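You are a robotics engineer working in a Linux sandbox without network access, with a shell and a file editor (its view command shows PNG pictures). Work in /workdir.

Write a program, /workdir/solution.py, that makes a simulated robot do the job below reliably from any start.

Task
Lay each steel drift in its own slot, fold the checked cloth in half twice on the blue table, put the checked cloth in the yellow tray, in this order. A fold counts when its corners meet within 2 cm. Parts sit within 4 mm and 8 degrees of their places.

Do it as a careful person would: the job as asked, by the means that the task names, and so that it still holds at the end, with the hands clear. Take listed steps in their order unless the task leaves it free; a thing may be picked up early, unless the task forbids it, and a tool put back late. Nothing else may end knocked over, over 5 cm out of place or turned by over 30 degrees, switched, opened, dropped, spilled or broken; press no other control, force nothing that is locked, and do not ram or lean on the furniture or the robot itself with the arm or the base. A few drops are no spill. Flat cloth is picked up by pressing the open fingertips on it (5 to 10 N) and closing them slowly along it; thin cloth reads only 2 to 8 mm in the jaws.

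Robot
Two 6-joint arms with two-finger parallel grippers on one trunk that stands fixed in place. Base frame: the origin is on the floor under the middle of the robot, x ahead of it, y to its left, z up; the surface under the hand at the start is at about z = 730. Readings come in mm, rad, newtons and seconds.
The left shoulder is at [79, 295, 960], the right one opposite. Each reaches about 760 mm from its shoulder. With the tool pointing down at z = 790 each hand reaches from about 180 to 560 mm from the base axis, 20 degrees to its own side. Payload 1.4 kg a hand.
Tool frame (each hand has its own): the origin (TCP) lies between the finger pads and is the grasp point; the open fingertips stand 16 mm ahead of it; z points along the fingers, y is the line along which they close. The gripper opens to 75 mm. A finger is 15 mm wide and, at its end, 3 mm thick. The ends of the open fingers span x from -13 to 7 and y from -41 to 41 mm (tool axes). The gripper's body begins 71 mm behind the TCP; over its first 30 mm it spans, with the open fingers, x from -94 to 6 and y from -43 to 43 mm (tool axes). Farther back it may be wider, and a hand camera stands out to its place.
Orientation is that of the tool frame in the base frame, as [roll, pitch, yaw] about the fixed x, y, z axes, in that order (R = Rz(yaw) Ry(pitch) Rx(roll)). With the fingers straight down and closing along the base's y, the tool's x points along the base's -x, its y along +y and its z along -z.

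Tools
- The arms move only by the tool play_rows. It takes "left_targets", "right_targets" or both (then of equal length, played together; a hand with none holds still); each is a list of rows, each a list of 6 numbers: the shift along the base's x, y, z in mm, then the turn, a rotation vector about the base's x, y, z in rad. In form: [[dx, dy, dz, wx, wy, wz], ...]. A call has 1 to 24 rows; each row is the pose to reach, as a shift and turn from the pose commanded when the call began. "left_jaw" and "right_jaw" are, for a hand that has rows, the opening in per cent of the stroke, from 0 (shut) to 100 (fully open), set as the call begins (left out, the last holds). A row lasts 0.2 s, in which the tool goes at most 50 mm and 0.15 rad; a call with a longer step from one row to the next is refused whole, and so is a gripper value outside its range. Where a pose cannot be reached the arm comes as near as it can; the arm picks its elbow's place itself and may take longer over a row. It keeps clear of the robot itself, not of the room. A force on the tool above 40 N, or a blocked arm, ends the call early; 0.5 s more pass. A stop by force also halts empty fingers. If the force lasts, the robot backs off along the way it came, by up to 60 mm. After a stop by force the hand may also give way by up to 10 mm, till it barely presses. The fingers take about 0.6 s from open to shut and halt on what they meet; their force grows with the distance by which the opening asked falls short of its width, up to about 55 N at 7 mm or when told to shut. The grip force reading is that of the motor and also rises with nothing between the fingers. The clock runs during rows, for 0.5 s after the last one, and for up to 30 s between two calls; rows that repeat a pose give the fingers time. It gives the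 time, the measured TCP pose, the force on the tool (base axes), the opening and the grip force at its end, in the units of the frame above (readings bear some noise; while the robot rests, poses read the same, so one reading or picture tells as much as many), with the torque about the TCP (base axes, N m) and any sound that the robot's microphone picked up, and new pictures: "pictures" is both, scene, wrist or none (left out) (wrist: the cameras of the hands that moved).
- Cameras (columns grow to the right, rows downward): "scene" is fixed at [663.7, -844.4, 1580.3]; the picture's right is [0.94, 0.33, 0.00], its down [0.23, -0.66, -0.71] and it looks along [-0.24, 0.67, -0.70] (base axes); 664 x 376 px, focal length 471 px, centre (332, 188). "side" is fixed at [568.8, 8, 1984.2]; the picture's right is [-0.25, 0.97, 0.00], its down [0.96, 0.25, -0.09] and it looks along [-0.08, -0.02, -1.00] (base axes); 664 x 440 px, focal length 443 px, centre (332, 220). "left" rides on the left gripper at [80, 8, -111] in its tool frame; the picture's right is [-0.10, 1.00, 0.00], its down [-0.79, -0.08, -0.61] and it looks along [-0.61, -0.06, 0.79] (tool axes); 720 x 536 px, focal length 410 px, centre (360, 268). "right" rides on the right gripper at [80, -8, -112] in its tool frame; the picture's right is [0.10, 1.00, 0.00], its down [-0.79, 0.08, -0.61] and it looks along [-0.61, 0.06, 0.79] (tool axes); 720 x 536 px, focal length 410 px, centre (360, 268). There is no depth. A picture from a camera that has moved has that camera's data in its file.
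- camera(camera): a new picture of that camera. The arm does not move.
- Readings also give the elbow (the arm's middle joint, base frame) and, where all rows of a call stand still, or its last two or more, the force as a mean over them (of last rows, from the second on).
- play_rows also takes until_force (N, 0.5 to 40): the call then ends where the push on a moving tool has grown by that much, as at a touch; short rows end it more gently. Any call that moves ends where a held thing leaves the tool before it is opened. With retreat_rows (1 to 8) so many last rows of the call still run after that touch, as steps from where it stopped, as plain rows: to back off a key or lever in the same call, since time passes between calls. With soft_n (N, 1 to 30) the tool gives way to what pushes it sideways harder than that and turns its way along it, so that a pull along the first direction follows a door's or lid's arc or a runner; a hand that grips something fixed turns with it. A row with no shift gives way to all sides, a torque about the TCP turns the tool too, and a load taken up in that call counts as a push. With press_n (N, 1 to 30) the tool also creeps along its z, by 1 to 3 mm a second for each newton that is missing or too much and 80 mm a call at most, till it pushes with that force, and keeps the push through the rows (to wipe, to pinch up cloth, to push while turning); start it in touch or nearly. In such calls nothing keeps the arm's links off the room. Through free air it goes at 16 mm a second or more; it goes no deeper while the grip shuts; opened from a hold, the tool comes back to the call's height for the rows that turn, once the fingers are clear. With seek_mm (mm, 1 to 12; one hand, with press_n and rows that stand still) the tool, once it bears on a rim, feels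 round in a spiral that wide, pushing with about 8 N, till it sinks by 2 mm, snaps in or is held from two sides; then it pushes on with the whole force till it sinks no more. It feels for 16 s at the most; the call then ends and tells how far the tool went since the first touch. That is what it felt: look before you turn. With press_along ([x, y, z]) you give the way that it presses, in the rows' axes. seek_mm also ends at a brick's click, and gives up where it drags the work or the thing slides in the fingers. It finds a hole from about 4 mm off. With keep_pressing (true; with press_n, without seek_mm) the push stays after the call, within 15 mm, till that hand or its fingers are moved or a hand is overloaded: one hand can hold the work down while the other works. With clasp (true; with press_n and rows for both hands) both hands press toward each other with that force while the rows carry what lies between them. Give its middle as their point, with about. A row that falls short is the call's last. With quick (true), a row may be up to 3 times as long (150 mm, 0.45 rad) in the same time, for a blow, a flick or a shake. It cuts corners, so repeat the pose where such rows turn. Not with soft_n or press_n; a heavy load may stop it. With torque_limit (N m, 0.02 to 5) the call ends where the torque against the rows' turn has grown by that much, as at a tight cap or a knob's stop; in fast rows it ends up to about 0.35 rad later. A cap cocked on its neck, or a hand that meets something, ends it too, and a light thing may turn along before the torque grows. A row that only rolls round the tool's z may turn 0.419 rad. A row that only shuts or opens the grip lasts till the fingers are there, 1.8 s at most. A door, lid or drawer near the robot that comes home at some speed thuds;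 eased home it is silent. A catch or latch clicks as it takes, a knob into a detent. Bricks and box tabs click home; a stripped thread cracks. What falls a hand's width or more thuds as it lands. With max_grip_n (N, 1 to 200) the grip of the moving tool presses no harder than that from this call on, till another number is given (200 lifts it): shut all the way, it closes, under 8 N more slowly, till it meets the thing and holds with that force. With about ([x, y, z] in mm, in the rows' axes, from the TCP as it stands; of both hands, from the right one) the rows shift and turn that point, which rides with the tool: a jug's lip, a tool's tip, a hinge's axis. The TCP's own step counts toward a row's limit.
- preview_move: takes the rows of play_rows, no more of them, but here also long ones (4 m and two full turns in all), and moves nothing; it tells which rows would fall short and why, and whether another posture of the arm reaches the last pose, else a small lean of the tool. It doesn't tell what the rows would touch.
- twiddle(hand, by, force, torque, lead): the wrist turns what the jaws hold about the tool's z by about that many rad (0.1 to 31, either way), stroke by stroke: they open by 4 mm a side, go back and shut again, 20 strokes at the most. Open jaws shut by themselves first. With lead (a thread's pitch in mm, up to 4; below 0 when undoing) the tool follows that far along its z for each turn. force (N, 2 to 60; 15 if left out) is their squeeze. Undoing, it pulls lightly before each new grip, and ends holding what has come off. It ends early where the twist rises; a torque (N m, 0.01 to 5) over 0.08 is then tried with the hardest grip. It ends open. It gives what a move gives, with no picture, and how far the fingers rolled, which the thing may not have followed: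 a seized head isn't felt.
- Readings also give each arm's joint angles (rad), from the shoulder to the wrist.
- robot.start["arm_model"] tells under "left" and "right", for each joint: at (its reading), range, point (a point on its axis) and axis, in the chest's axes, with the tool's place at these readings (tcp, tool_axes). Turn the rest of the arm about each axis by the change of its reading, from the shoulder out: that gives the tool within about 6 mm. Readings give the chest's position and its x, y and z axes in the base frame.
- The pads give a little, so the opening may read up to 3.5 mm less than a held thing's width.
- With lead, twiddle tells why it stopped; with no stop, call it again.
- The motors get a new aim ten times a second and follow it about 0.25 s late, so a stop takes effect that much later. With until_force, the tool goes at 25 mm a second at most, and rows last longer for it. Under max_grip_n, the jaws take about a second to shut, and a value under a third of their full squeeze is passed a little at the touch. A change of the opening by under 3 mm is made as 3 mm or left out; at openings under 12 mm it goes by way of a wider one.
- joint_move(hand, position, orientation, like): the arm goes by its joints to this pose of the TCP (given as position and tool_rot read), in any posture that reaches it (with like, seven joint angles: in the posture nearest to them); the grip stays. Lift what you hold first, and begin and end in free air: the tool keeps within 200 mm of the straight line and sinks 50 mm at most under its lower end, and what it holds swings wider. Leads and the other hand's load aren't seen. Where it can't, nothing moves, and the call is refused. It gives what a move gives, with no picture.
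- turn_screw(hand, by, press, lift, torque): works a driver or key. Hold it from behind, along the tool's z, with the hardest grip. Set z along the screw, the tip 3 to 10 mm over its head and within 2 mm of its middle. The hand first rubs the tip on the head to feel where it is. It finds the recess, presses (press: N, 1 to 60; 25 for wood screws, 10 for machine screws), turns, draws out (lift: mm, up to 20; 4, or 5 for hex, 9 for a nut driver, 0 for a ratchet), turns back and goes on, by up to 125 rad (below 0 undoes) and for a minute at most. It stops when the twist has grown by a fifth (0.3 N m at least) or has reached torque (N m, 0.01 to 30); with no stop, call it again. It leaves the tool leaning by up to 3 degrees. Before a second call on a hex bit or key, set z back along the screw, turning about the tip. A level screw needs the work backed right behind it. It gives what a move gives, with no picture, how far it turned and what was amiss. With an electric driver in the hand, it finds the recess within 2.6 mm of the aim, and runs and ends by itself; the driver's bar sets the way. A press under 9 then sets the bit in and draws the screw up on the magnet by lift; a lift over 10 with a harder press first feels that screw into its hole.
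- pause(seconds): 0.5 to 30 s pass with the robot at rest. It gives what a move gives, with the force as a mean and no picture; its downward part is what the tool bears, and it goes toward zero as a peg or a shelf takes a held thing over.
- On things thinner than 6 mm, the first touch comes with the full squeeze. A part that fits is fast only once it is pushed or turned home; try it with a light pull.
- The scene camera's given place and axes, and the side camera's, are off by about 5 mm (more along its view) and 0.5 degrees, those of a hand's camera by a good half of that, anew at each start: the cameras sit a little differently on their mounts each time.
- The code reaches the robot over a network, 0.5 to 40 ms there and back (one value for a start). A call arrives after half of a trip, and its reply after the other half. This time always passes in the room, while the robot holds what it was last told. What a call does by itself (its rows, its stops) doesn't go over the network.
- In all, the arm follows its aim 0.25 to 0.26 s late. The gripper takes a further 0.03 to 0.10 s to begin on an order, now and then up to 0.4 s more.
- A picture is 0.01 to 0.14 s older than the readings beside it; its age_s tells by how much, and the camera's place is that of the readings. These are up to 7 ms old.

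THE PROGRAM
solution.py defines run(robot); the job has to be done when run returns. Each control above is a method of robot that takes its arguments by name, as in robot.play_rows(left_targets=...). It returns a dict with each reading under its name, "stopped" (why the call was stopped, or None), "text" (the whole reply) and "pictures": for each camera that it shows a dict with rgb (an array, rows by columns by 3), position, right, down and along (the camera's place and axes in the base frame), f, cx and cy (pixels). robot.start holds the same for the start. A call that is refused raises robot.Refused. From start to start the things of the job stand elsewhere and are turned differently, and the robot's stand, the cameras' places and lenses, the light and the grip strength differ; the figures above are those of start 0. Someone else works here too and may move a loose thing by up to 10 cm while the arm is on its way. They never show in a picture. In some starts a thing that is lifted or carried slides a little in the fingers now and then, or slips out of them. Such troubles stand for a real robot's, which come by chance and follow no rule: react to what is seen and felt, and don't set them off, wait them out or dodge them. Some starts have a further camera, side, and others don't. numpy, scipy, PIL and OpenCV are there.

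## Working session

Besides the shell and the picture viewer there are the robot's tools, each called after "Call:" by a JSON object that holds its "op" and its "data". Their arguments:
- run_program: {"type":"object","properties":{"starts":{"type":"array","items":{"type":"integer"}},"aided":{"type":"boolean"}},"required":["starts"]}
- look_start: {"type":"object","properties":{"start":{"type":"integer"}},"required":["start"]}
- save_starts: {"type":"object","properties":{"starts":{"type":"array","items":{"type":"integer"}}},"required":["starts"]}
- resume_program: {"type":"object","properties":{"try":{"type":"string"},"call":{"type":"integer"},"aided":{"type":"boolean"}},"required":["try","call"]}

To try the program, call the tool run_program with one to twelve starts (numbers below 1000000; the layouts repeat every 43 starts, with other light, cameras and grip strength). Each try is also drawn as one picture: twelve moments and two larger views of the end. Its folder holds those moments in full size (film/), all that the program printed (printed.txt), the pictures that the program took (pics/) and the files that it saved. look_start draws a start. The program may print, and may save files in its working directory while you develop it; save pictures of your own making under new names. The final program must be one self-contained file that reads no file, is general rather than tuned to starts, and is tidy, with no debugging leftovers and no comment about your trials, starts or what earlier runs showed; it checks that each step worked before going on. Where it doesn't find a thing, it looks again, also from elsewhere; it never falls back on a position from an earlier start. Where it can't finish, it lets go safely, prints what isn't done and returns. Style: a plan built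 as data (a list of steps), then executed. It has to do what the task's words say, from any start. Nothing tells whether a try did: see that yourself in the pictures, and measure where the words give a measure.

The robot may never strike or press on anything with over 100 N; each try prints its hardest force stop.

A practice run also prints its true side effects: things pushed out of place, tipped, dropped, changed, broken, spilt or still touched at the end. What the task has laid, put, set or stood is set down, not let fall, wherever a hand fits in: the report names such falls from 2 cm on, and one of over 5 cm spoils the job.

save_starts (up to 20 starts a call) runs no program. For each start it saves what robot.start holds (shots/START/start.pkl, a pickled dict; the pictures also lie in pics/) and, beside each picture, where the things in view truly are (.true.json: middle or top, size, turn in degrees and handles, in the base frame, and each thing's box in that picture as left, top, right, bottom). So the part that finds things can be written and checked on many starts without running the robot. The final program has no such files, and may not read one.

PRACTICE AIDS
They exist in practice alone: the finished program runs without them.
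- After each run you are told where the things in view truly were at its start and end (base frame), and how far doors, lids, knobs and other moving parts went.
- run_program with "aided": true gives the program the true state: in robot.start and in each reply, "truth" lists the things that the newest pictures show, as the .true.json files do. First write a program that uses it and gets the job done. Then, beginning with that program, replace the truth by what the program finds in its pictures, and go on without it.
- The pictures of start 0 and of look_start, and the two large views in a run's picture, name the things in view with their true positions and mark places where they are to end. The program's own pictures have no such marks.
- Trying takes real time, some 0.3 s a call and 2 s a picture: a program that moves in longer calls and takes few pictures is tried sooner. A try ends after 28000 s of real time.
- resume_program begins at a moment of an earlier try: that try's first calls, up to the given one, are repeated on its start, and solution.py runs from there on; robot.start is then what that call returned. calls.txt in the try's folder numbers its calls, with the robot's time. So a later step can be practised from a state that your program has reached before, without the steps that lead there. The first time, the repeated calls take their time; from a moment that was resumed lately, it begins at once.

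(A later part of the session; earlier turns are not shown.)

Call:
{"op": "run_program", "data": {"starts": [1,5,8,14,16,20,26,33], "aided": true}}

```text
start 1: the program ran to its end; ended at 555 s after 327 calls; force stops 0; side effects: none; picture: runs/098_start1/film.png
truly, at the start (base frame, mm): long drift middle [380.0, 444.0, 738.0], turned -85.0 degrees; medium drift middle [303.0, 175.0, 738.0], turned 106.0 degrees; short drift middle [384.0, 268.0, 738.0], turned -103.0 degrees; stubby drift middle [452.0, 263.0, 738.0], turned 90.0 degrees; tiny drift middle [380.0, 159.0, 738.0], turned 161.0 degrees; checked cloth middle [485.0, -35.0, 731.0], its own corners [[312.0, 103.0, 731.0], [350.0, -210.0, 731.0], [662.0, -173.0, 731.0], [625.0, 141.0, 731.0]], 100% lying open; blue table top [545.0, 35.0, 730.0], turned -90.0 degrees; yellow tray top [429.0, -353.0, 734.0], turned -86.0 degrees; yellow tray middle [429.0, -353.0, 745.0], turned -86.0 degrees
truly, at the end (base frame, mm): long drift middle [579.0, 385.0, 754.0], turned -180.0 degrees; medium drift middle [579.0, 338.0, 754.0], turned 180.0 degrees; short drift middle [579.0, 290.0, 754.0], turned 0.0 degrees; stubby drift middle [579.0, 241.0, 754.0], turned 0.0 degrees; tiny drift middle [579.0, 194.0, 754.0], turned 179.0 degrees; checked cloth middle [435.0, -349.0, 738.0], its own corners [[369.0, -257.0, 736.0], [382.0, -261.0, 736.0], [377.0, -261.0, 735.0], [358.0, -292.0, 747.0]], 27% lying open; blue table top [545.0, 35.0, 730.0], turned -90.0 degrees; yellow tray top [429.0, -353.0, 734.0], turned -86.0 degrees; yellow tray middle [429.0, -353.0, 745.0], turned -86.0 degrees
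truly, parts that move: second tool chest drawer slides from 0 (shut) to 375 (open) mm: 0 at the start, 0 to 0 on the way, 0 at the end; top tool chest drawer slides from 0 (shut) to 375 (open) mm: 0 at the start, 0 to 0 on the way, 0 at the end
variant 0
218 scoop 45 46 jaws 2.7 2.4 behind 0.0 0.0 | 238 fold1 L 1,-2,2 R -6,0,6 top 11 | 249 fold1 L 2,-1,2 R -4,-6,7 top 11 | 265 scoop 46 52 jaws 4.8 3.1 behind 0.0 0.0 | 285 fold2 22,-14,1 17,-25,-10 20,-19,-13 ALL 31 top 27 | 302 fold2 5,24,1 17,23,-10 11,24,-13 ALL 30 top 28 | 326 end 11,35,-11 24,31,-11 19,31,-12 ALL 40 top 33

start 5: the program ran to its end; ended at 524 s after 323 calls; force stops 0; side effects: none; picture: runs/098_start5/film.png
truly, at the start (base frame, mm): long drift middle [358.0, 360.0, 738.0], turned 7.0 degrees; medium drift middle [267.0, 261.0, 738.0], turned 80.0 degrees; short drift middle [380.0, 291.0, 738.0], turned -157.0 degrees; stubby drift middle [299.0, 101.0, 738.0], turned -42.0 degrees; tiny drift middle [431.0, 172.0, 738.0], turned 55.0 degrees; checked cloth middle [520.0, -92.0, 731.0], its own corners [[348.0, 48.0, 731.0], [382.0, -263.0, 731.0], [695.0, -231.0, 731.0], [661.0, 82.0, 731.0]], 100% lying open; blue table top [545.0, -15.0, 730.0], turned -90.0 degrees; yellow tray top [504.0, -377.0, 734.0], turned -92.0 degrees; yellow tray middle [504.0, -377.0, 745.0], turned -92.0 degrees
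truly, at the end (base frame, mm): long drift middle [579.0, 335.0, 754.0], turned 0.0 degrees; medium drift middle [579.0, 289.0, 754.0], turned 0.0 degrees; short drift middle [579.0, 239.0, 754.0], turned 180.0 degrees; stubby drift middle [579.0, 191.0, 754.0], turned 0.0 degrees; tiny drift middle [579.0, 143.0, 754.0], turned 0.0 degrees; checked cloth middle [504.0, -387.0, 738.0], its own corners [[435.0, -304.0, 738.0], [436.0, -314.0, 737.0], [431.0, -314.0, 735.0], [433.0, -312.0, 748.0]], 27% lying open; blue table top [545.0, -15.0, 730.0], turned -90.0 degrees; yellow tray top [504.0, -377.0, 734.0], turned -92.0 degrees; yellow tray middle [504.0, -377.0, 745.0], turned -92.0 degrees
  43  14 (left hand): the held thing left the tool; the commanded p
  139  4 (left hand): the held thing left the tool; the commanded po
variant 0
215 scoop 48 46 jaws 2.7 2.4 behind 0.0 0.0 | 235 fold1 L 0,-2,2 R -8,4,10 top 11 | 246 fold1 L 1,-1,2 R -6,-5,10 top 11 | 262 scoop 49 53 jaws 5.2 3.5 behind 0.0 0.0 | 282 fold2 10,-6,-13 -2,-6,-14 0,-1,-16 ALL 17 top 22 | 299 fold2 4,10,-13 5,-2,-14 1,1,-16 ALL 16 top 22 | 322 end 2,8,-10 3,-2,-11 -2,-2,-13 ALL 13 top 23

start 8: the program ran to its end; ended at 776 s after 469 calls; force stops 1, the hardest at 40 N; side effects: none; picture: runs/098_start8/film.png
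truly, at the start (base frame, mm): long drift middle [410.0, 238.0, 738.0], turned -99.0 degrees; medium drift middle [327.0, 251.0, 738.0], turned 115.0 degrees; short drift middle [457.0, 286.0, 738.0], turned -91.0 degrees; stubby drift middle [421.0, 416.0, 738.0], turned -23.0 degrees; tiny drift middle [497.0, 164.0, 738.0], turned -122.0 degrees; checked cloth middle [562.0, -28.0, 731.0], its own corners [[402.0, 125.0, 731.0], [412.0, -190.0, 731.0], [725.0, -181.0, 731.0], [717.0, 134.0, 731.0]], 100% lying open; blue table top [595.0, 35.0, 730.0], turned -90.0 degrees; yellow tray top [587.0, -342.0, 734.0], turned -79.0 degrees
truly, at the end (base frame, mm): long drift middle [629.0, 386.0, 754.0], turned 0.0 degrees; medium drift middle [629.0, 338.0, 754.0], turned -180.0 degrees; short drift middle [629.0, 290.0, 754.0], turned 0.0 degrees; stubby drift middle [629.0, 244.0, 755.0], turned 1.0 degrees; tiny drift middle [637.0, 195.0, 755.0], turned 1.0 degrees; checked cloth middle [429.0, 1.0, 737.0], its own corners [[355.0, -8.0, 750.0], [388.0, 82.0, 733.0], [386.0, 84.0, 731.0], [360.0, -20.0, 751.0]], 21% lying open; blue table top [595.0, 35.0, 730.0], turned -90.0 degrees; yellow tray top [587.0, -342.0, 734.0], turned -79.0 degrees; yellow tray middle [587.0, -342.0, 745.0], turned -79.0 degrees
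truly, parts that move: door turns from 0 (shut) to 100 (open) degrees: 0 at the start, 0 to 0 on the way, 0 at the end; second tool chest drawer slides from 0 (shut) to 375 (open) mm: 0 at the start, 0 to 0 on the way, 0 at the end
  95  8 (left hand): the arm was blocked; the commanded pose is now
variant 0
  366 REACH
  371 REACH
313 FAILED the tiny drift will not go into its slot | 339 scoop 49 46 jaws 2.6 2.6 behind 0.0 0.0 | 359 fold1 L -1,-1,2 R -3,2,6 top 7 | 374 fold1 L 0,-1,2 R -3,-2,6 top 7 | 390 scoop 51 52 jaws 6.4 3.2 behind 0.0 0.0 | 410 fold2 10,-2,11 79,-54,-14 81,-53,-16 ALL 98 top 28 | 435 fold2 -6,12,-1 28,102,-18 26,104,-20 ALL 109 top 29 | 468 end -5,12,-1 28,102,-18 26,104,-20 ALL 109 top 29

start 14: the program ran to its end; ended at 456 s after 282 calls; force stops 0; side effects: none; picture: runs/098_start14/film.png
truly, at the start (base frame, mm): long drift middle [292.0, 326.0, 738.0], turned -84.0 degrees; medium drift middle [240.0, 157.0, 738.0], turned -91.0 degrees; short drift middle [402.0, 254.0, 738.0], turned -83.0 degrees; stubby drift middle [400.0, 408.0, 738.0], turned 25.0 degrees; tiny drift middle [241.0, 299.0, 738.0], turned 101.0 degrees; checked cloth middle [441.0, -49.0, 731.0], its own corners [[266.0, 87.0, 731.0], [308.0, -225.0, 731.0], [619.0, -184.0, 731.0], [579.0, 128.0, 731.0]], 100% lying open; blue table top [495.0, 35.0, 730.0], turned -90.0 degrees; yellow tray top [374.0, -344.0, 734.0], turned -95.0 degrees; yellow tray middle [374.0, -344.0, 745.0], turned -95.0 degrees
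truly, at the end (base frame, mm): long drift middle [529.0, 386.0, 754.0], turned 0.0 degrees; medium drift middle [529.0, 338.0, 754.0], turned 0.0 degrees; short drift middle [529.0, 290.0, 754.0], turned -1.0 degrees; stubby drift middle [529.0, 242.0, 754.0], turned 0.0 degrees; tiny drift middle [529.0, 194.0, 754.0], turned 0.0 degrees; checked cloth middle [363.0, -343.0, 739.0], its own corners [[288.0, -263.0, 738.0], [296.0, -268.0, 736.0], [293.0, -270.0, 735.0], [288.0, -268.0, 748.0]], 26% lying open; blue table top [495.0, 35.0, 730.0], turned -90.0 degrees; yellow tray top [374.0, -344.0, 734.0], turned -95.0 degrees; yellow tray middle [374.0, -344.0, 745.0], turned -95.0 degrees
variant 0
174 scoop 46 44 jaws 2.4 3.0 behind 0.0 0.0 | 194 fold1 L -1,-1,2 R -5,-1,7 top 9 | 205 fold1 L 1,-1,2 R -1,-5,7 top 8 | 220 scoop 49 51 jaws 4.8 3.6 behind 0.0 0.0 | 240 fold2 14,-1,-23 5,-8,-24 5,-4,-26 ALL 26 top 37 | 257 fold2 -4,14,-23 6,7,-24 2,6,-26 ALL 27 top 37 | 281 end 0,5,-10 8,0,-12 5,-2,-13 ALL 14 top 42

start 16: the program ran to its end; ended at 530 s after 298 calls; force stops 0; side effects: none; picture: runs/098_start16/film.png
truly, at the start (base frame, mm): long drift middle [410.0, 280.0, 738.0], turned -90.0 degrees; medium drift middle [342.0, 244.0, 738.0], turned 125.0 degrees; short drift middle [388.0, 392.0, 738.0], turned -170.0 degrees; stubby drift middle [509.0, 379.0, 738.0], turned -103.0 degrees; tiny drift middle [445.0, 149.0, 738.0], turned -92.0 degrees; checked cloth middle [505.0, -25.0, 731.0], its own corners [[325.0, 105.0, 731.0], [378.0, -207.0, 731.0], [688.0, -155.0, 731.0], [636.0, 157.0, 731.0]], 100% lying open; blue table top [595.0, 35.0, 730.0], turned -90.0 degrees; yellow tray top [613.0, -318.0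, 734.0], turned -90.0 degrees
truly, at the end (base frame, mm): long drift middle [629.0, 386.0, 754.0], turned 0.0 degrees; medium drift middle [629.0, 338.0, 754.0], turned 179.0 degrees; short drift middle [629.0, 290.0, 754.0], turned -180.0 degrees; stubby drift middle [629.0, 242.0, 754.0], turned -180.0 degrees; tiny drift middle [629.0, 195.0, 754.0], turned 0.0 degrees; checked cloth middle [618.0, -325.0, 738.0], its own corners [[554.0, -237.0, 737.0], [559.0, -242.0, 736.0], [557.0, -243.0, 735.0], [545.0, -253.0, 746.0]], 27% lying open; blue table top [595.0, 35.0, 730.0], turned -90.0 degrees; yellow tray top [613.0, -318.0, 734.0], turned -90.0 degrees; yellow tray middle [613.0, -318.0, 745.0], turned -90.0 degrees
truly, parts that move: door turns from 0 (shut) to 100 (open) degrees: 0 at the start, 0 to 0 on the way, 0 at the end
variant 0
193 scoop 44 43 jaws 2.9 2.4 behind 0.0 0.0 | 213 fold1 L 0,0,2 R -4,1,5 top 6 | 224 fold1 L 0,1,2 R -2,-2,5 top 6 | 238 scoop 47 48 jaws 4.7 3.4 behind 0.0 0.0 | 258 fold2 20,-18,-8 13,-20,-9 15,-18,-11 ALL 28 top 23 | 275 fold2 11,23,-9 15,18,-10 12,19,-12 ALL 27 top 24 | 297 end 9,16,-9 14,11,-10 12,10,-11 ALL 20 top 25

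start 20: the program ran to its end; ended at 545 s after 315 calls; force stops 0; side effects: none; picture: runs/098_start20/film.png
truly, at the start (base frame, mm): long drift middle [435.0, 348.0, 738.0], turned -90.0 degrees; medium drift middle [336.0, 382.0, 738.0], turned -89.0 degrees; short drift middle [396.0, 190.0, 738.0], turned 171.0 degrees; stubby drift middle [479.0, 509.0, 738.0], turned 40.0 degrees; tiny drift middle [482.0, 251.0, 738.0], turned 84.0 degrees; checked cloth middle [485.0, 15.0, 731.0], its own corners [[312.0, 153.0, 731.0], [350.0, -160.0, 731.0], [662.0, -123.0, 731.0], [625.0, 191.0, 731.0]], 100% lying open; blue table top [545.0, 85.0, 730.0], turned -90.0 degrees; yellow tray top [602.0, -293.0, 734.0], turned -91.0 degrees
truly, at the end (base frame, mm): long drift middle [579.0, 435.0, 754.0], turned 0.0 degrees; medium drift middle [579.0, 387.0, 754.0], turned 1.0 degrees; short drift middle [579.0, 339.0, 754.0], turned 180.0 degrees; stubby drift middle [579.0, 291.0, 754.0], turned 0.0 degrees; tiny drift middle [579.0, 244.0, 754.0], turned 0.0 degrees; checked cloth middle [608.0, -304.0, 738.0], its own corners [[539.0, -219.0, 738.0], [550.0, -222.0, 737.0], [546.0, -222.0, 735.0], [539.0, -226.0, 748.0]], 27% lying open; blue table top [545.0, 85.0, 730.0], turned -90.0 degrees; yellow tray top [602.0, -293.0, 734.0], turned -91.0 degrees; yellow tray middle [602.0, -293.0, 745.0], turned -91.0 degrees
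truly, parts that move: top tool chest drawer slides from 0 (shut) to 375 (open) mm: 0 at the start, 0 to 0 on the way, 0 at the end
variant 0
202 scoop 46 45 jaws 2.9 2.5 behind 0.0 0.0 | 221 fold1 L -1,0,2 R -4,1,6 top 7 | 232 fold1 L 0,0,2 R -3,-3,6 top 7 | 248 scoop 48 50 jaws 4.7 4.0 behind 0.0 0.0 | 268 fold2 9,0,-13 -2,-12,-14 0,-10,-16 ALL 18 top 24 | 290 fold2 -2,9,-13 13,3,-14 11,5,-16 ALL 20 top 23 | 314 end 0,7,-10 11,4,-11 7,4,-13 ALL 16 top 22

start 26: the program ran to its end; ended at 521 s after 307 calls; force stops 2, the hardest at 40 N; side effects: none; picture: runs/098_start26/film.png
truly, at the start (base frame, mm): long drift middle [446.0, 208.0, 738.0], turned -93.0 degrees; medium drift middle [337.0, 204.0, 738.0], turned 126.0 degrees; short drift middle [407.0, 221.0, 738.0], turned -88.0 degrees; stubby drift middle [419.0, 359.0, 738.0], turned 111.0 degrees; tiny drift middle [380.0, 104.0, 738.0], turned -170.0 degrees; checked cloth middle [485.0, -85.0, 731.0], its own corners [[312.0, 53.0, 731.0], [350.0, -260.0, 731.0], [662.0, -223.0, 731.0], [624.0, 91.0, 731.0]], 100% lying open; blue table top [545.0, -15.0, 730.0], turned -90.0 degrees; yellow tray top [488.0, -407.0, 734.0], turned -91.0 degrees
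truly, at the end (base frame, mm): long drift middle [579.0, 336.0, 754.0], turned 0.0 degrees; medium drift middle [579.0, 289.0, 754.0], turned 180.0 degrees; short drift middle [579.0, 239.0, 754.0], turned -1.0 degrees; stubby drift middle [579.0, 192.0, 754.0], turned 0.0 degrees; tiny drift middle [579.0, 145.0, 754.0], turned 179.0 degrees; checked cloth middle [445.0, -11.0, 731.0], its own corners [[308.0, 95.0, 733.0], [613.0, 27.0, 738.0], [617.0, 29.0, 731.0], [308.0, 97.0, 731.0]], 53% lying open; blue table top [545.0, -15.0, 730.0], turned -90.0 degrees; yellow tray top [488.0, -407.0, 734.0], turned -91.0 degrees; yellow tray middle [488.0, -407.0, 745.0], turned -91.0 degrees
variant 0
  236 REACH
  237  1 (left hand): the arm was blocked (hand on the other arm); t
  241  1 (left hand): the arm was blocked (hand on the other arm); t
176 scoop 47 44 jaws 2.2 2.6 behind 0.0 0.0 | 195 fold1 L -2,-1,2 R -3,2,8 top 9 | 206 fold1 L 0,-2,2 R -3,-2,7 top 8 | 247 scoop 26 90 jaws 0.0 0.0 behind 1.0 0.01 | 289 scoop 12 56 jaws 0.0 0.0 behind 1.0 0.0 | 307 FAILED Trouble("the folded cloth's end cannot be taken up")

start 33: the program ran to its end; ended at 562 s after 322 calls; force stops 1, the hardest at 40 N; side effects: none; picture: runs/098_start33/film.png
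truly, at the start (base frame, mm): long drift middle [395.0, 266.0, 738.0], turned -91.0 degrees; medium drift middle [386.0, 436.0, 738.0], turned 67.0 degrees; short drift middle [496.0, 245.0, 738.0], turned -88.0 degrees; stubby drift middle [335.0, 284.0, 738.0], turned 84.0 degrees; tiny drift middle [487.0, 463.0, 738.0], turned -118.0 degrees; checked cloth middle [586.0, 34.0, 731.0], its own corners [[435.0, 196.0, 731.0], [427.0, -120.0, 731.0], [740.0, -128.0, 731.0], [750.0, 187.0, 731.0]], 100% lying open; blue table top [595.0, 85.0, 730.0], turned -90.0 degrees; yellow tray top [474.0, -305.0, 734.0], turned -86.0 degrees; yellow tray middle [474.0, -305.0, 745.0], turned -86.0 degrees
truly, at the end (base frame, mm): long drift middle [629.0, 435.0, 754.0], turned 0.0 degrees; medium drift middle [629.0, 387.0, 754.0], turned 0.0 degrees; short drift middle [629.0, 340.0, 754.0], turned 0.0 degrees; stubby drift middle [629.0, 291.0, 754.0], turned -1.0 degrees; tiny drift middle [629.0, 243.0, 754.0], turned -178.0 degrees; checked cloth middle [468.0, -201.0, 747.0], its own corners [[387.0, -122.0, 734.0], [369.0, -124.0, 733.0], [367.0, -121.0, 731.0], [502.0, -377.0, 750.0]], 36% lying open; blue table top [595.0, 85.0, 730.0], turned -90.0 degrees; yellow tray top [474.0, -305.0, 734.0], turned -86.0 degrees; yellow tray middle [474.0, -305.0, 745.0], turned -86.0 degrees
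truly, parts that move: third tool chest drawer slides from 0 (shut) to 375 (open) mm: 0 at the start, 0 to 0 on the way, 0 at the end; top tool chest drawer slides from 0 (shut) to 375 (open) mm: 0 at the start, 0 to 0 on the way, 0 at the end
  93  4 (left hand): the held thing left the tool; the commanded po
variant 0
  255  4 (right hand): the force on the tool passed its limit at 40 
213 scoop 45 47 jaws 2.3 2.3 behind 0.0 0.0 | 233 fold1 L -1,0,2 R -3,1,6 top 7 | 244 fold1 L 1,-1,2 R -2,-2,6 top 7 | 260 scoop 49 49 jaws 2.9 4.2 behind 0.22 0.0 | 280 fold2 150,99,-12 155,102,-21 159,102,-23 ALL 190 top 30 | 297 fold2 -102,148,-11 -105,153,-20 -105,156,-22 ALL 189 top 29 | 321 end -115,255,-16 -133,253,-17 -135,256,-19 ALL 290 top 44
```

```bash
cd /workdir; cat dev/tagpics.py dev/zz.py dev/mm.py; for s in 1 16 8; do echo == $s; awk '/step 3/{f=1} f' runs/098_start$s/dbg.txt | cut -c1-170 | head -24; done
```

```text
import sys,glob,subprocess
# usage: tagpics.py tool ncols run starts tags nth cams
tool,n,run,starts,tags,nth,cams=sys.argv[1:8]; args=[]
for s in starts.split(','):
    d=glob.glob(f'runs/{run}_start{s}')[0]; L=open(d+'/dbg.txt').read().splitlines()
    for c in cams.split(','):
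        for t in tags.split(','):
            k=[int(l.split()[0]) for l in L if l.split()[2:3]==[t]]
            if k: args.append(f'{d[5:]}:{k[min(int(nth),len(k)-1)]}:{c}')
subprocess.run(['python3',f'dev/{tool}.py',n]+args)
import pickle,cv2,numpy as np,sys,glob
# usage: zz.py ncols run:idx:cam ...  (zoom on the fingertips)
ims=[]
for a in sys.argv[2:]:
    r,i,c=a.split(':'); d=(glob.glob(f'runs/{r}') or sorted(glob.glob(f'runs/{r}*')))[0]; log=pickle.load(open(d+'/log.pkl','rb')); i=int(i)
    while c not in log[i][2].get('pictures',{}): i-=1
    im=cv2.resize(log[i][2]['pictures'][c]['rgb'][60:345,170:550,::-1],(380,285),interpolation=cv2.INTER_CUBIC)
    cv2.putText(im,f'{r} {i}',(5,18),0,0.6,(0,255,0),2); ims.append(im)
n=int(sys.argv[1])
while len(ims)%n: ims.append(ims[0]*0)
cv2.imwrite('dev/m1.png',np.vstack([np.hstack(ims[i:i+n]) for i in range(0,len(ims),n)]))
import pickle,sys,cv2,numpy as np,glob
# usage: mm.py ncols run:idx:cam ...   (idx may be negative; zoomed on the cloth)
ims=[]
for a in sys.argv[2:]:
    r,i,c=a.split(':'); d=(glob.glob(f'runs/{r}') or sorted(glob.glob(f'runs/{r}*')))[0]; log=pickle.load(open(d+'/log.pkl','rb')); i=int(i); i=max(j for j in range(i%len(log)+1) if c in log[j][2].get('pictures',{})); o=log[i][2]; p=o['pictures'][c]; r_=p['rgb'][:,:,::-1]
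    if c in('scene','side'):
        T=[t for t in o.get('truth') or [] if t['name']=='checked cloth']
        X=np.array(T[0].get('centre',T[0].get('middle')) if T else [450,-60,730.],float); q=X-p['position']; u=p['f']*(q@p['right'])/(q@p['along'])+p['cx']; v=p['f']*(q@p['down'])/(q@p['along'])+p['cy']
        k=2.9; im=cv2.warpAffine(r_,np.array([[k,0,240-k*u],[0,k,160-k*v]]),(480,320),flags=cv2.INTER_CUBIC)
    else: im=cv2.resize(r_[:480],(480,320),interpolation=cv2.INTER_AREA)
    cv2.putText(im,f'{d[5:]} {i} {c}',(5,18),0,0.6,(0,255,0),2); ims.append(im)
n=int(sys.argv[1])
while len(ims)%n: ims.append(ims[0]*0)
cv2.imwrite('dev/m1.png',np.vstack([np.hstack(ims[i:i+n]) for i in range(0,len(ims),n)]))
== 1
250 step 3 tray [ 433.4 -357.9] 0.06 [222. 222.] 1.42
252 cloth [479.3 -17.7] -0.36 [317.7 161.4] 1.01
255 corner 27.95 397.75 [ 0.9 -0.9] -0.01
256 corner 37.62 458.03 [0.6 0.3] 0.0
265 T scoop 46 52 jaws 4.8 3.1 behind 0.0 0.0
266 t lifted 380,102,64 621,-4,6 624,1,0 381,97,56 jaws 4.8 3.1
268 t high 353,115,153 526,44,7 529,50,0 353,110,146 jaws 4.8 3.1
270 t spread 417,89,84 526,44,7 529,50,0 417,85,77 jaws 4.8 3.1
271 corner 111.29 449.0 [27.2 -3.4] 0.03
272 corner 58.07 17.64 [-1.2  2. ] -0.01
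272 bottom [20.  -7.2] [27.2 -3.4] 118.9 124.86
276 t landed 486,66,21 541,33,6 545,39,0 486,61,14 jaws 4.8 3.1
279 t pinned 485,66,9 544,25,4 547,31,0 485,61,4 jaws 4.8 3.1
282 t opened 478,66,8 538,24,4 541,30,0 477,60,3 jaws 65.6 66.0
285 T fold2 22,-14,1 17,-25,-10 20,-19,-13 ALL 31 top 27
286 step 4 tray [ 433.4 -357.9] 0.06 [222. 222.] 1.42
293 tray [ 433.4 -357.9] 0.06 [222. 222.] 1.42
295 cloth [444.1 -11.2] -0.39 [159.1 167.5] 1.01
302 T fold2 5,24,1 17,23,-10 11,24,-13 ALL 30 top 28
303 step 5 tray [ 433.4 -357.9] 0.06 [222. 222.] 1.42
305 cloth [431.2 -27.3] -0.0 [164.2 162. ] 1.01
311 t before 342,50,14 354,49,3 348,50,0 337,26,13 jaws 65.6 49.6
313 t under 344,69,14 356,67,3 350,68,0 339,45,13 jaws 65.6 50.0
316 t shut 345,76,13 357,74,3 351,74,0 340,49,14 jaws 65.6 2.0
== 16
225 step 3 tray [ 610. -320.] 0.0 [222. 222.] 1.39
227 cloth [513.2 -15. ] -0.32 [315.7 159.6] 1.01
230 corner 45.18 397.24 [ 1.3 -1. ] 0.0
231 corner 29.31 442.92 [1.9 0.9] 0.0
238 T scoop 47 48 jaws 4.7 3.4 behind 0.0 0.0
239 t lifted 422,103,62 665,2,5 667,5,0 423,101,55 jaws 4.7 3.4
241 t high 392,115,153 569,51,5 571,53,0 393,112,146 jaws 4.6 3.4
243 t spread 458,91,84 569,51,5 571,53,0 458,89,77 jaws 4.6 3.4
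244 corner 45.05 136.56 [16.4 -4.2] -0.01
245 corner 42.15 20.58 [-0.3  3.8] 0.0
245 bottom [16.3 -5.4] [16.4 -4.2] 119.07 120.3
249 t landed 525,71,19 586,45,4 587,47,0 525,69,12 jaws 4.7 3.2
252 t pinned 526,70,8 589,43,3 591,45,0 526,68,3 jaws 4.7 3.2
255 t opened 529,67,7 594,36,2 596,38,0 529,65,3 jaws 65.5 66.1
258 T fold2 20,-18,-8 13,-20,-9 15,-18,-11 ALL 28 top 23
259 step 4 tray [ 610. -320.] 0.0 [222. 222.] 1.39
266 tray [ 610. -320.] 0.0 [222. 222.] 1.39
268 cloth [495.3 -11.3] -0.37 [159.3 165.6] 1.01
275 T fold2 11,23,-9 15,18,-10 12,19,-12 ALL 27 top 24
276 step 5 tray [ 610. -320.] 0.0 [222. 222.] 1.39
278 cloth [440.3  14.6] 0.02 [163.4 159.4] 1.0
282 t before 365,96,3 369,91,2 366,92,0 354,73,12 jaws 65.6 49.9
284 t under 364,101,3 368,96,2 365,96,0 353,78,12 jaws 65.6 50.0
287 t shut 362,109,3 366,104,2 364,105,0 351,87,11 jaws 65.6 4.0
== 8
375 step 3 tray [ 593.6 -343.1] 0.18 [222. 222.] 1.39
377 cloth [504.5 -25.4] -0.42 [316.4 163.4] 1.01
380 corner 37.74 139.76 [-0.3 -3.7] 0.03
381 corner 33.78 420.37 [ 4.  -2.1] 0.05
390 T scoop 51 52 jaws 6.4 3.2 behind 0.0 0.0
391 t lifted 419,86,68 650,-25,6 653,-23,0 419,87,60 jaws 6.4 3.2
393 t high 418,87,157 582,9,6 586,11,0 418,89,149 jaws 6.4 3.2
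395 t spread 474,58,90 583,9,6 586,11,0 474,59,82 jaws 6.4 2.9
396 corner 41.36 46.26 [24.  -1.4] 0.0
397 corner 26.77 4.25 [ 1.6 -0.2] 0.0
397 bottom [ 21.1 -11.6] [24.  -1.4] 119.93 130.39
401 t landed 530,44,22 585,6,4 588,8,0 531,44,15 jaws 6.4 2.9
404 t pinned 521,42,8 585,2,4 588,4,0 523,41,4 jaws 6.4 2.9
407 t opened 522,39,10 588,-4,2 591,-2,0 523,38,7 jaws 65.9 65.6
410 T fold2 10,-2,11 79,-54,-14 81,-53,-16 ALL 98 top 28
411 step 4 tray [ 593.6 -343.1] 0.18 [222. 222.] 1.39
418 tray [ 593.3 -341.1] 0.18 [222. 222.] 1.41
428 cloth [515.8 -40.5] -0.58 [114.8 169.9] 1.01
435 T fold2 -6,12,-1 28,102,-18 26,104,-20 ALL 109 top 29
436 step 5 tray [ 593.3 -341.1] 0.18 [222. 222.] 1.41
446 cloth [441.8   3.8] -0.38 [162.6 113.8] 1.01
452 t before 354,-8,19 388,82,2 386,84,0 360,-20,20 jaws 74.9 49.6
453 odd stopped in row 4 (right hand): the force on the tool passed its limit at 40 N (the readings are from after the
454 t under 354,-8,19 388,82,2 386,84,0 360,-20,20 jaws 74.9 49.6
```

```bash
cd /workdir; for s in 1 16; do echo == $s; awk '/step 1/{f=1} /step 2/{f=0} f' runs/098_start$s/dbg.txt | grep -E " (t|T) " | cut -c1-170; done; for s in 5 14 20 33; do echo == $s;  awk '/step 3/{f=1} /step 4/{f=0} f' runs/098_start$s/dbg.txt | grep -E " (t|T) " | cut -c1-170 | grep -v -E "high|spread"; done; python3 dev/tagpics.py mm 4 098 1,16,8 landed,pinned,opened 1 left; python3 dev/mm.py 4 098_start1:276:left 098_start1:279:left 098_start1:282:left 098_start1:285:left 098_start16:249:left 098_start16:252:left 098_start16:255:left 098_start16:258:left 098_start8:401:left 098_start8:404:left 098_start8:407:left 098_start8:410:left
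```

```text
== 1
218 T scoop 45 46 jaws 2.7 2.4 behind 0.0 0.0
219 t lifted 340,115,58 367,-192,61 625,-179,0 601,138,0 jaws 2.7 2.4
221 t high 301,115,147 324,-197,151 510,-188,0 486,128,0 jaws 2.7 2.4
223 t spread 374,118,78 394,-195,79 510,-188,0 486,128,0 jaws 2.7 2.4
229 t landed 443,122,10 460,-193,15 508,-191,0 486,126,0 jaws 2.7 2.4
232 t pinned 448,120,2 461,-194,5 507,-192,0 487,125,0 jaws 2.4 2.4
235 t opened 480,124,1 492,-192,8 500,-192,0 479,126,0 jaws 59.5 59.8
238 T fold1 L 1,-2,2 R -6,0,6 top 11
== 16
193 T scoop 44 43 jaws 2.9 2.4 behind 0.0 0.0
194 t lifted 386,126,58 397,-183,58 656,-181,0 646,137,0 jaws 2.9 2.4
196 t high 344,126,151 358,-188,150 539,-183,0 527,134,0 jaws 2.9 2.4
198 t spread 418,130,80 431,-185,80 540,-183,0 527,134,0 jaws 2.9 2.4
204 t landed 486,128,11 493,-189,13 537,-189,0 528,129,0 jaws 2.9 2.4
207 t pinned 487,126,2 493,-190,2 536,-189,0 528,128,0 jaws 2.9 2.4
210 t opened 525,128,2 525,-189,14 531,-190,0 525,128,0 jaws 59.6 60.2
213 T fold1 L 0,0,2 R -4,1,5 top 6
== 5
262 T scoop 49 53 jaws 5.2 3.5 behind 0.0 0.0
263 t lifted 405,85,63 640,-29,9 646,-25,0 407,83,57 jaws 5.2 3.5
273 t landed 497,52,19 531,33,9 536,38,0 499,50,13 jaws 5.2 3.5
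276 t pinned 503,47,15 534,32,9 538,37,0 505,45,9 jaws 5.3 3.5
279 t opened 516,48,22 530,39,2 533,43,0 509,47,23 jaws 66.1 65.7
282 T fold2 10,-6,-13 -2,-6,-14 0,-1,-16 ALL 17 top 22
== 14
220 T scoop 49 51 jaws 4.8 3.6 behind 0.0 0.0
221 t lifted 365,93,64 607,-13,6 608,-9,0 367,92,57 jaws 4.8 3.6
231 t landed 476,65,22 518,42,6 519,46,0 477,64,16 jaws 4.8 3.6
234 t pinned 481,60,13 517,38,6 517,43,0 483,59,8 jaws 4.8 3.6
237 t opened 496,55,26 515,36,2 515,40,0 492,54,27 jaws 65.7 65.7
240 T fold2 14,-1,-23 5,-8,-24 5,-4,-26 ALL 26 top 37
== 20
248 T scoop 48 50 jaws 4.7 4.0 behind 0.0 0.0
249 t lifted 375,107,65 611,-9,6 614,-6,0 376,105,57 jaws 4.7 4.0
259 t landed 479,75,23 527,47,6 529,50,0 480,73,16 jaws 4.7 4.0
262 t pinned 484,73,14 516,45,3 518,47,0 485,71,8 jaws 5.0 4.3
265 t opened 523,57,2 512,45,2 514,47,0 512,58,19 jaws 65.9 66.2
268 T fold2 9,0,-13 -2,-12,-14 0,-10,-16 ALL 18 top 24
== 33
260 T scoop 49 49 jaws 2.9 4.2 behind 0.22 0.0
261 t lifted 408,97,56 657,8,6 661,7,0 356,79,0 jaws 2.9 4.2
271 t landed 523,66,18 564,60,6 567,59,0 398,-32,26 jaws 2.9 4.2
274 t pinned 522,66,2 563,60,6 567,60,0 399,-27,25 jaws 2.9 4.4
277 t opened 517,65,3 558,63,6 562,63,0 400,-35,24 jaws 65.8 66.3
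280 T fold2 150,99,-12 155,102,-21 159,102,-23 ALL 190 top 30
```

View /workdir/dev/m1.png

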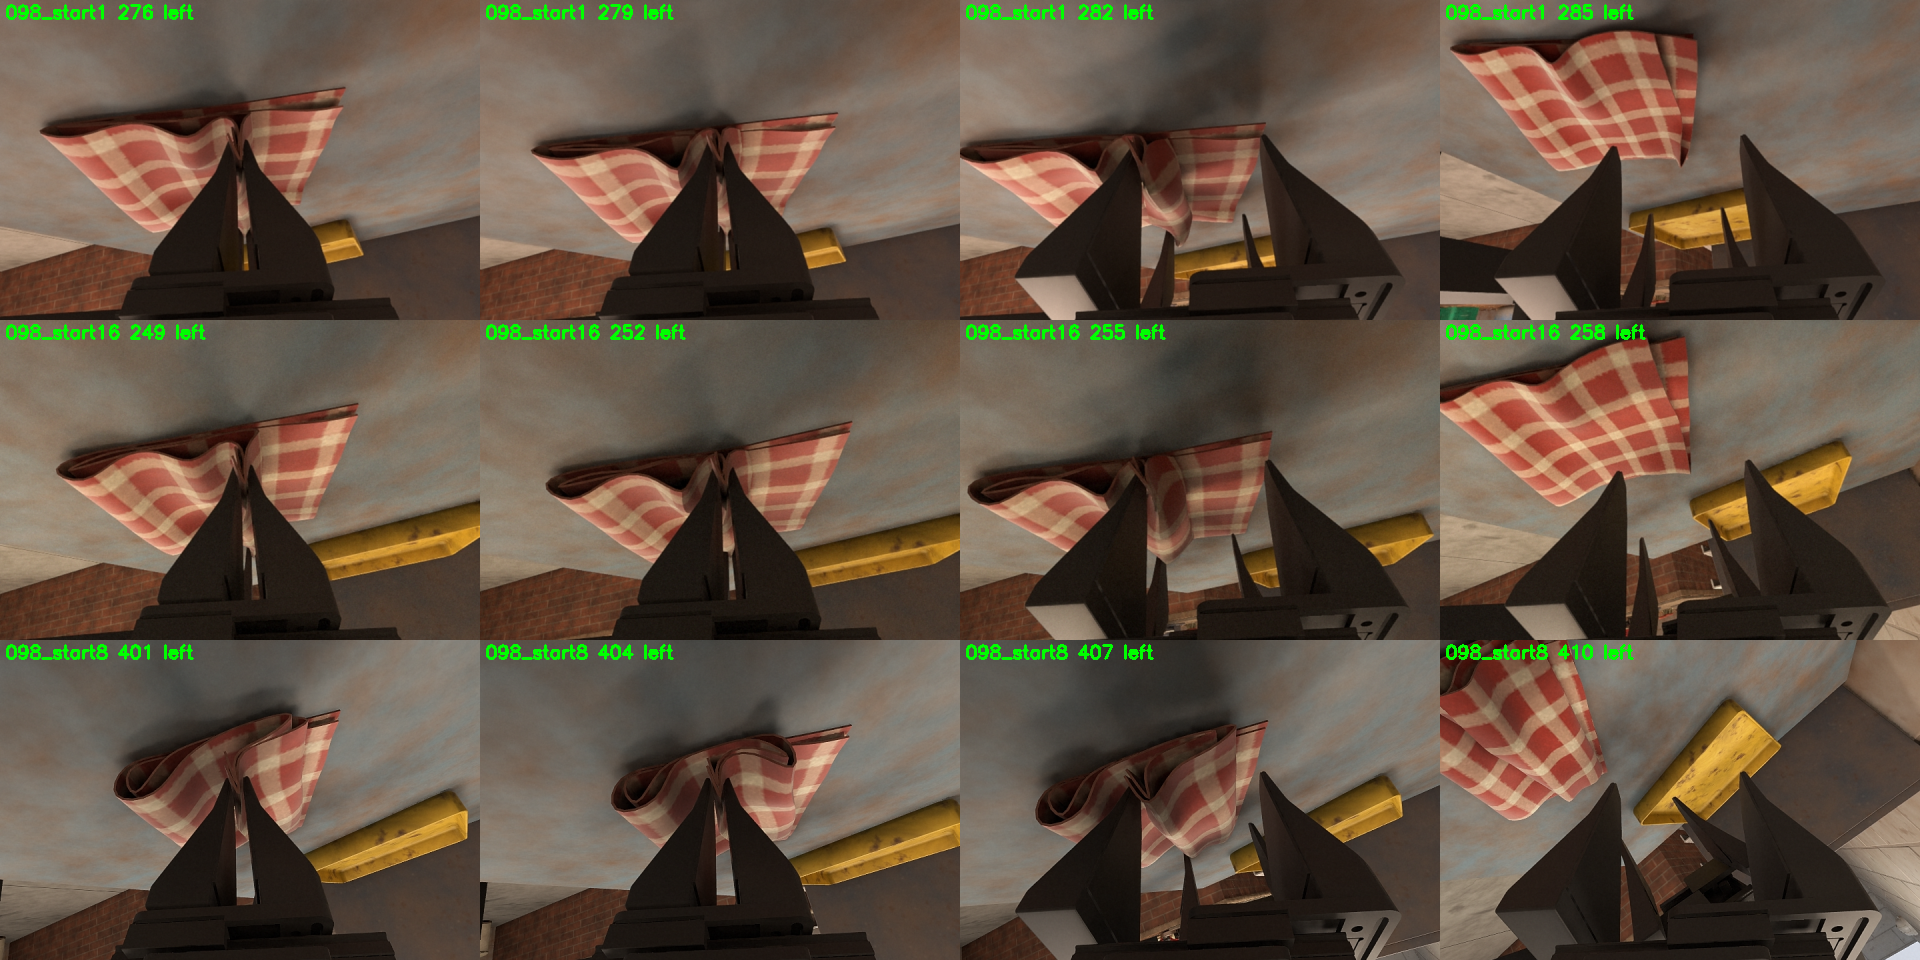

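```bash
cd /workdir; for s in 5 14 20; do echo == $s;  awk '/step 3/{f=1} /step 4/{f=0} f' runs/098_start$s/dbg.txt | grep -E "high|spread|bottom|cloth" | cut -c1-170; done; python3 dev/tagpics.py mm 4 098 16,8,5 high,spread 1 left,scene
```

```text
== 5
249 cloth [495.8 -23.6] -0.39 [322.5 164.3] 1.01
265 t high 365,105,150 537,25,9 542,30,0 366,103,143 jaws 5.2 3.5
267 t spread 423,78,80 537,25,9 542,30,0 424,76,73 jaws 5.2 3.5
269 bottom [ 25.8 -12.1] [31.  -6.3] 119.83 127.18
== 14
208 cloth [451.5 -18. ] -0.36 [318.  160.6] 1.01
223 t high 343,105,155 521,39,6 522,44,0 344,104,147 jaws 4.8 3.6
225 t spread 404,79,85 521,39,7 522,44,0 406,78,77 jaws 4.8 3.6
227 bottom [25.7 -0.5] [32.5  2.9] 117.05 122.55
== 20
235 cloth [462.6 -15.9] -0.36 [313.5 160.7] 1.01
251 t high 349,119,157 521,51,6 524,54,0 350,117,150 jaws 4.7 4.0
253 t spread 413,95,88 521,51,6 524,54,0 413,93,80 jaws 4.7 4.0
255 bottom [15.2 -4.7] [16.2  0.6] 118.21 123.56
```

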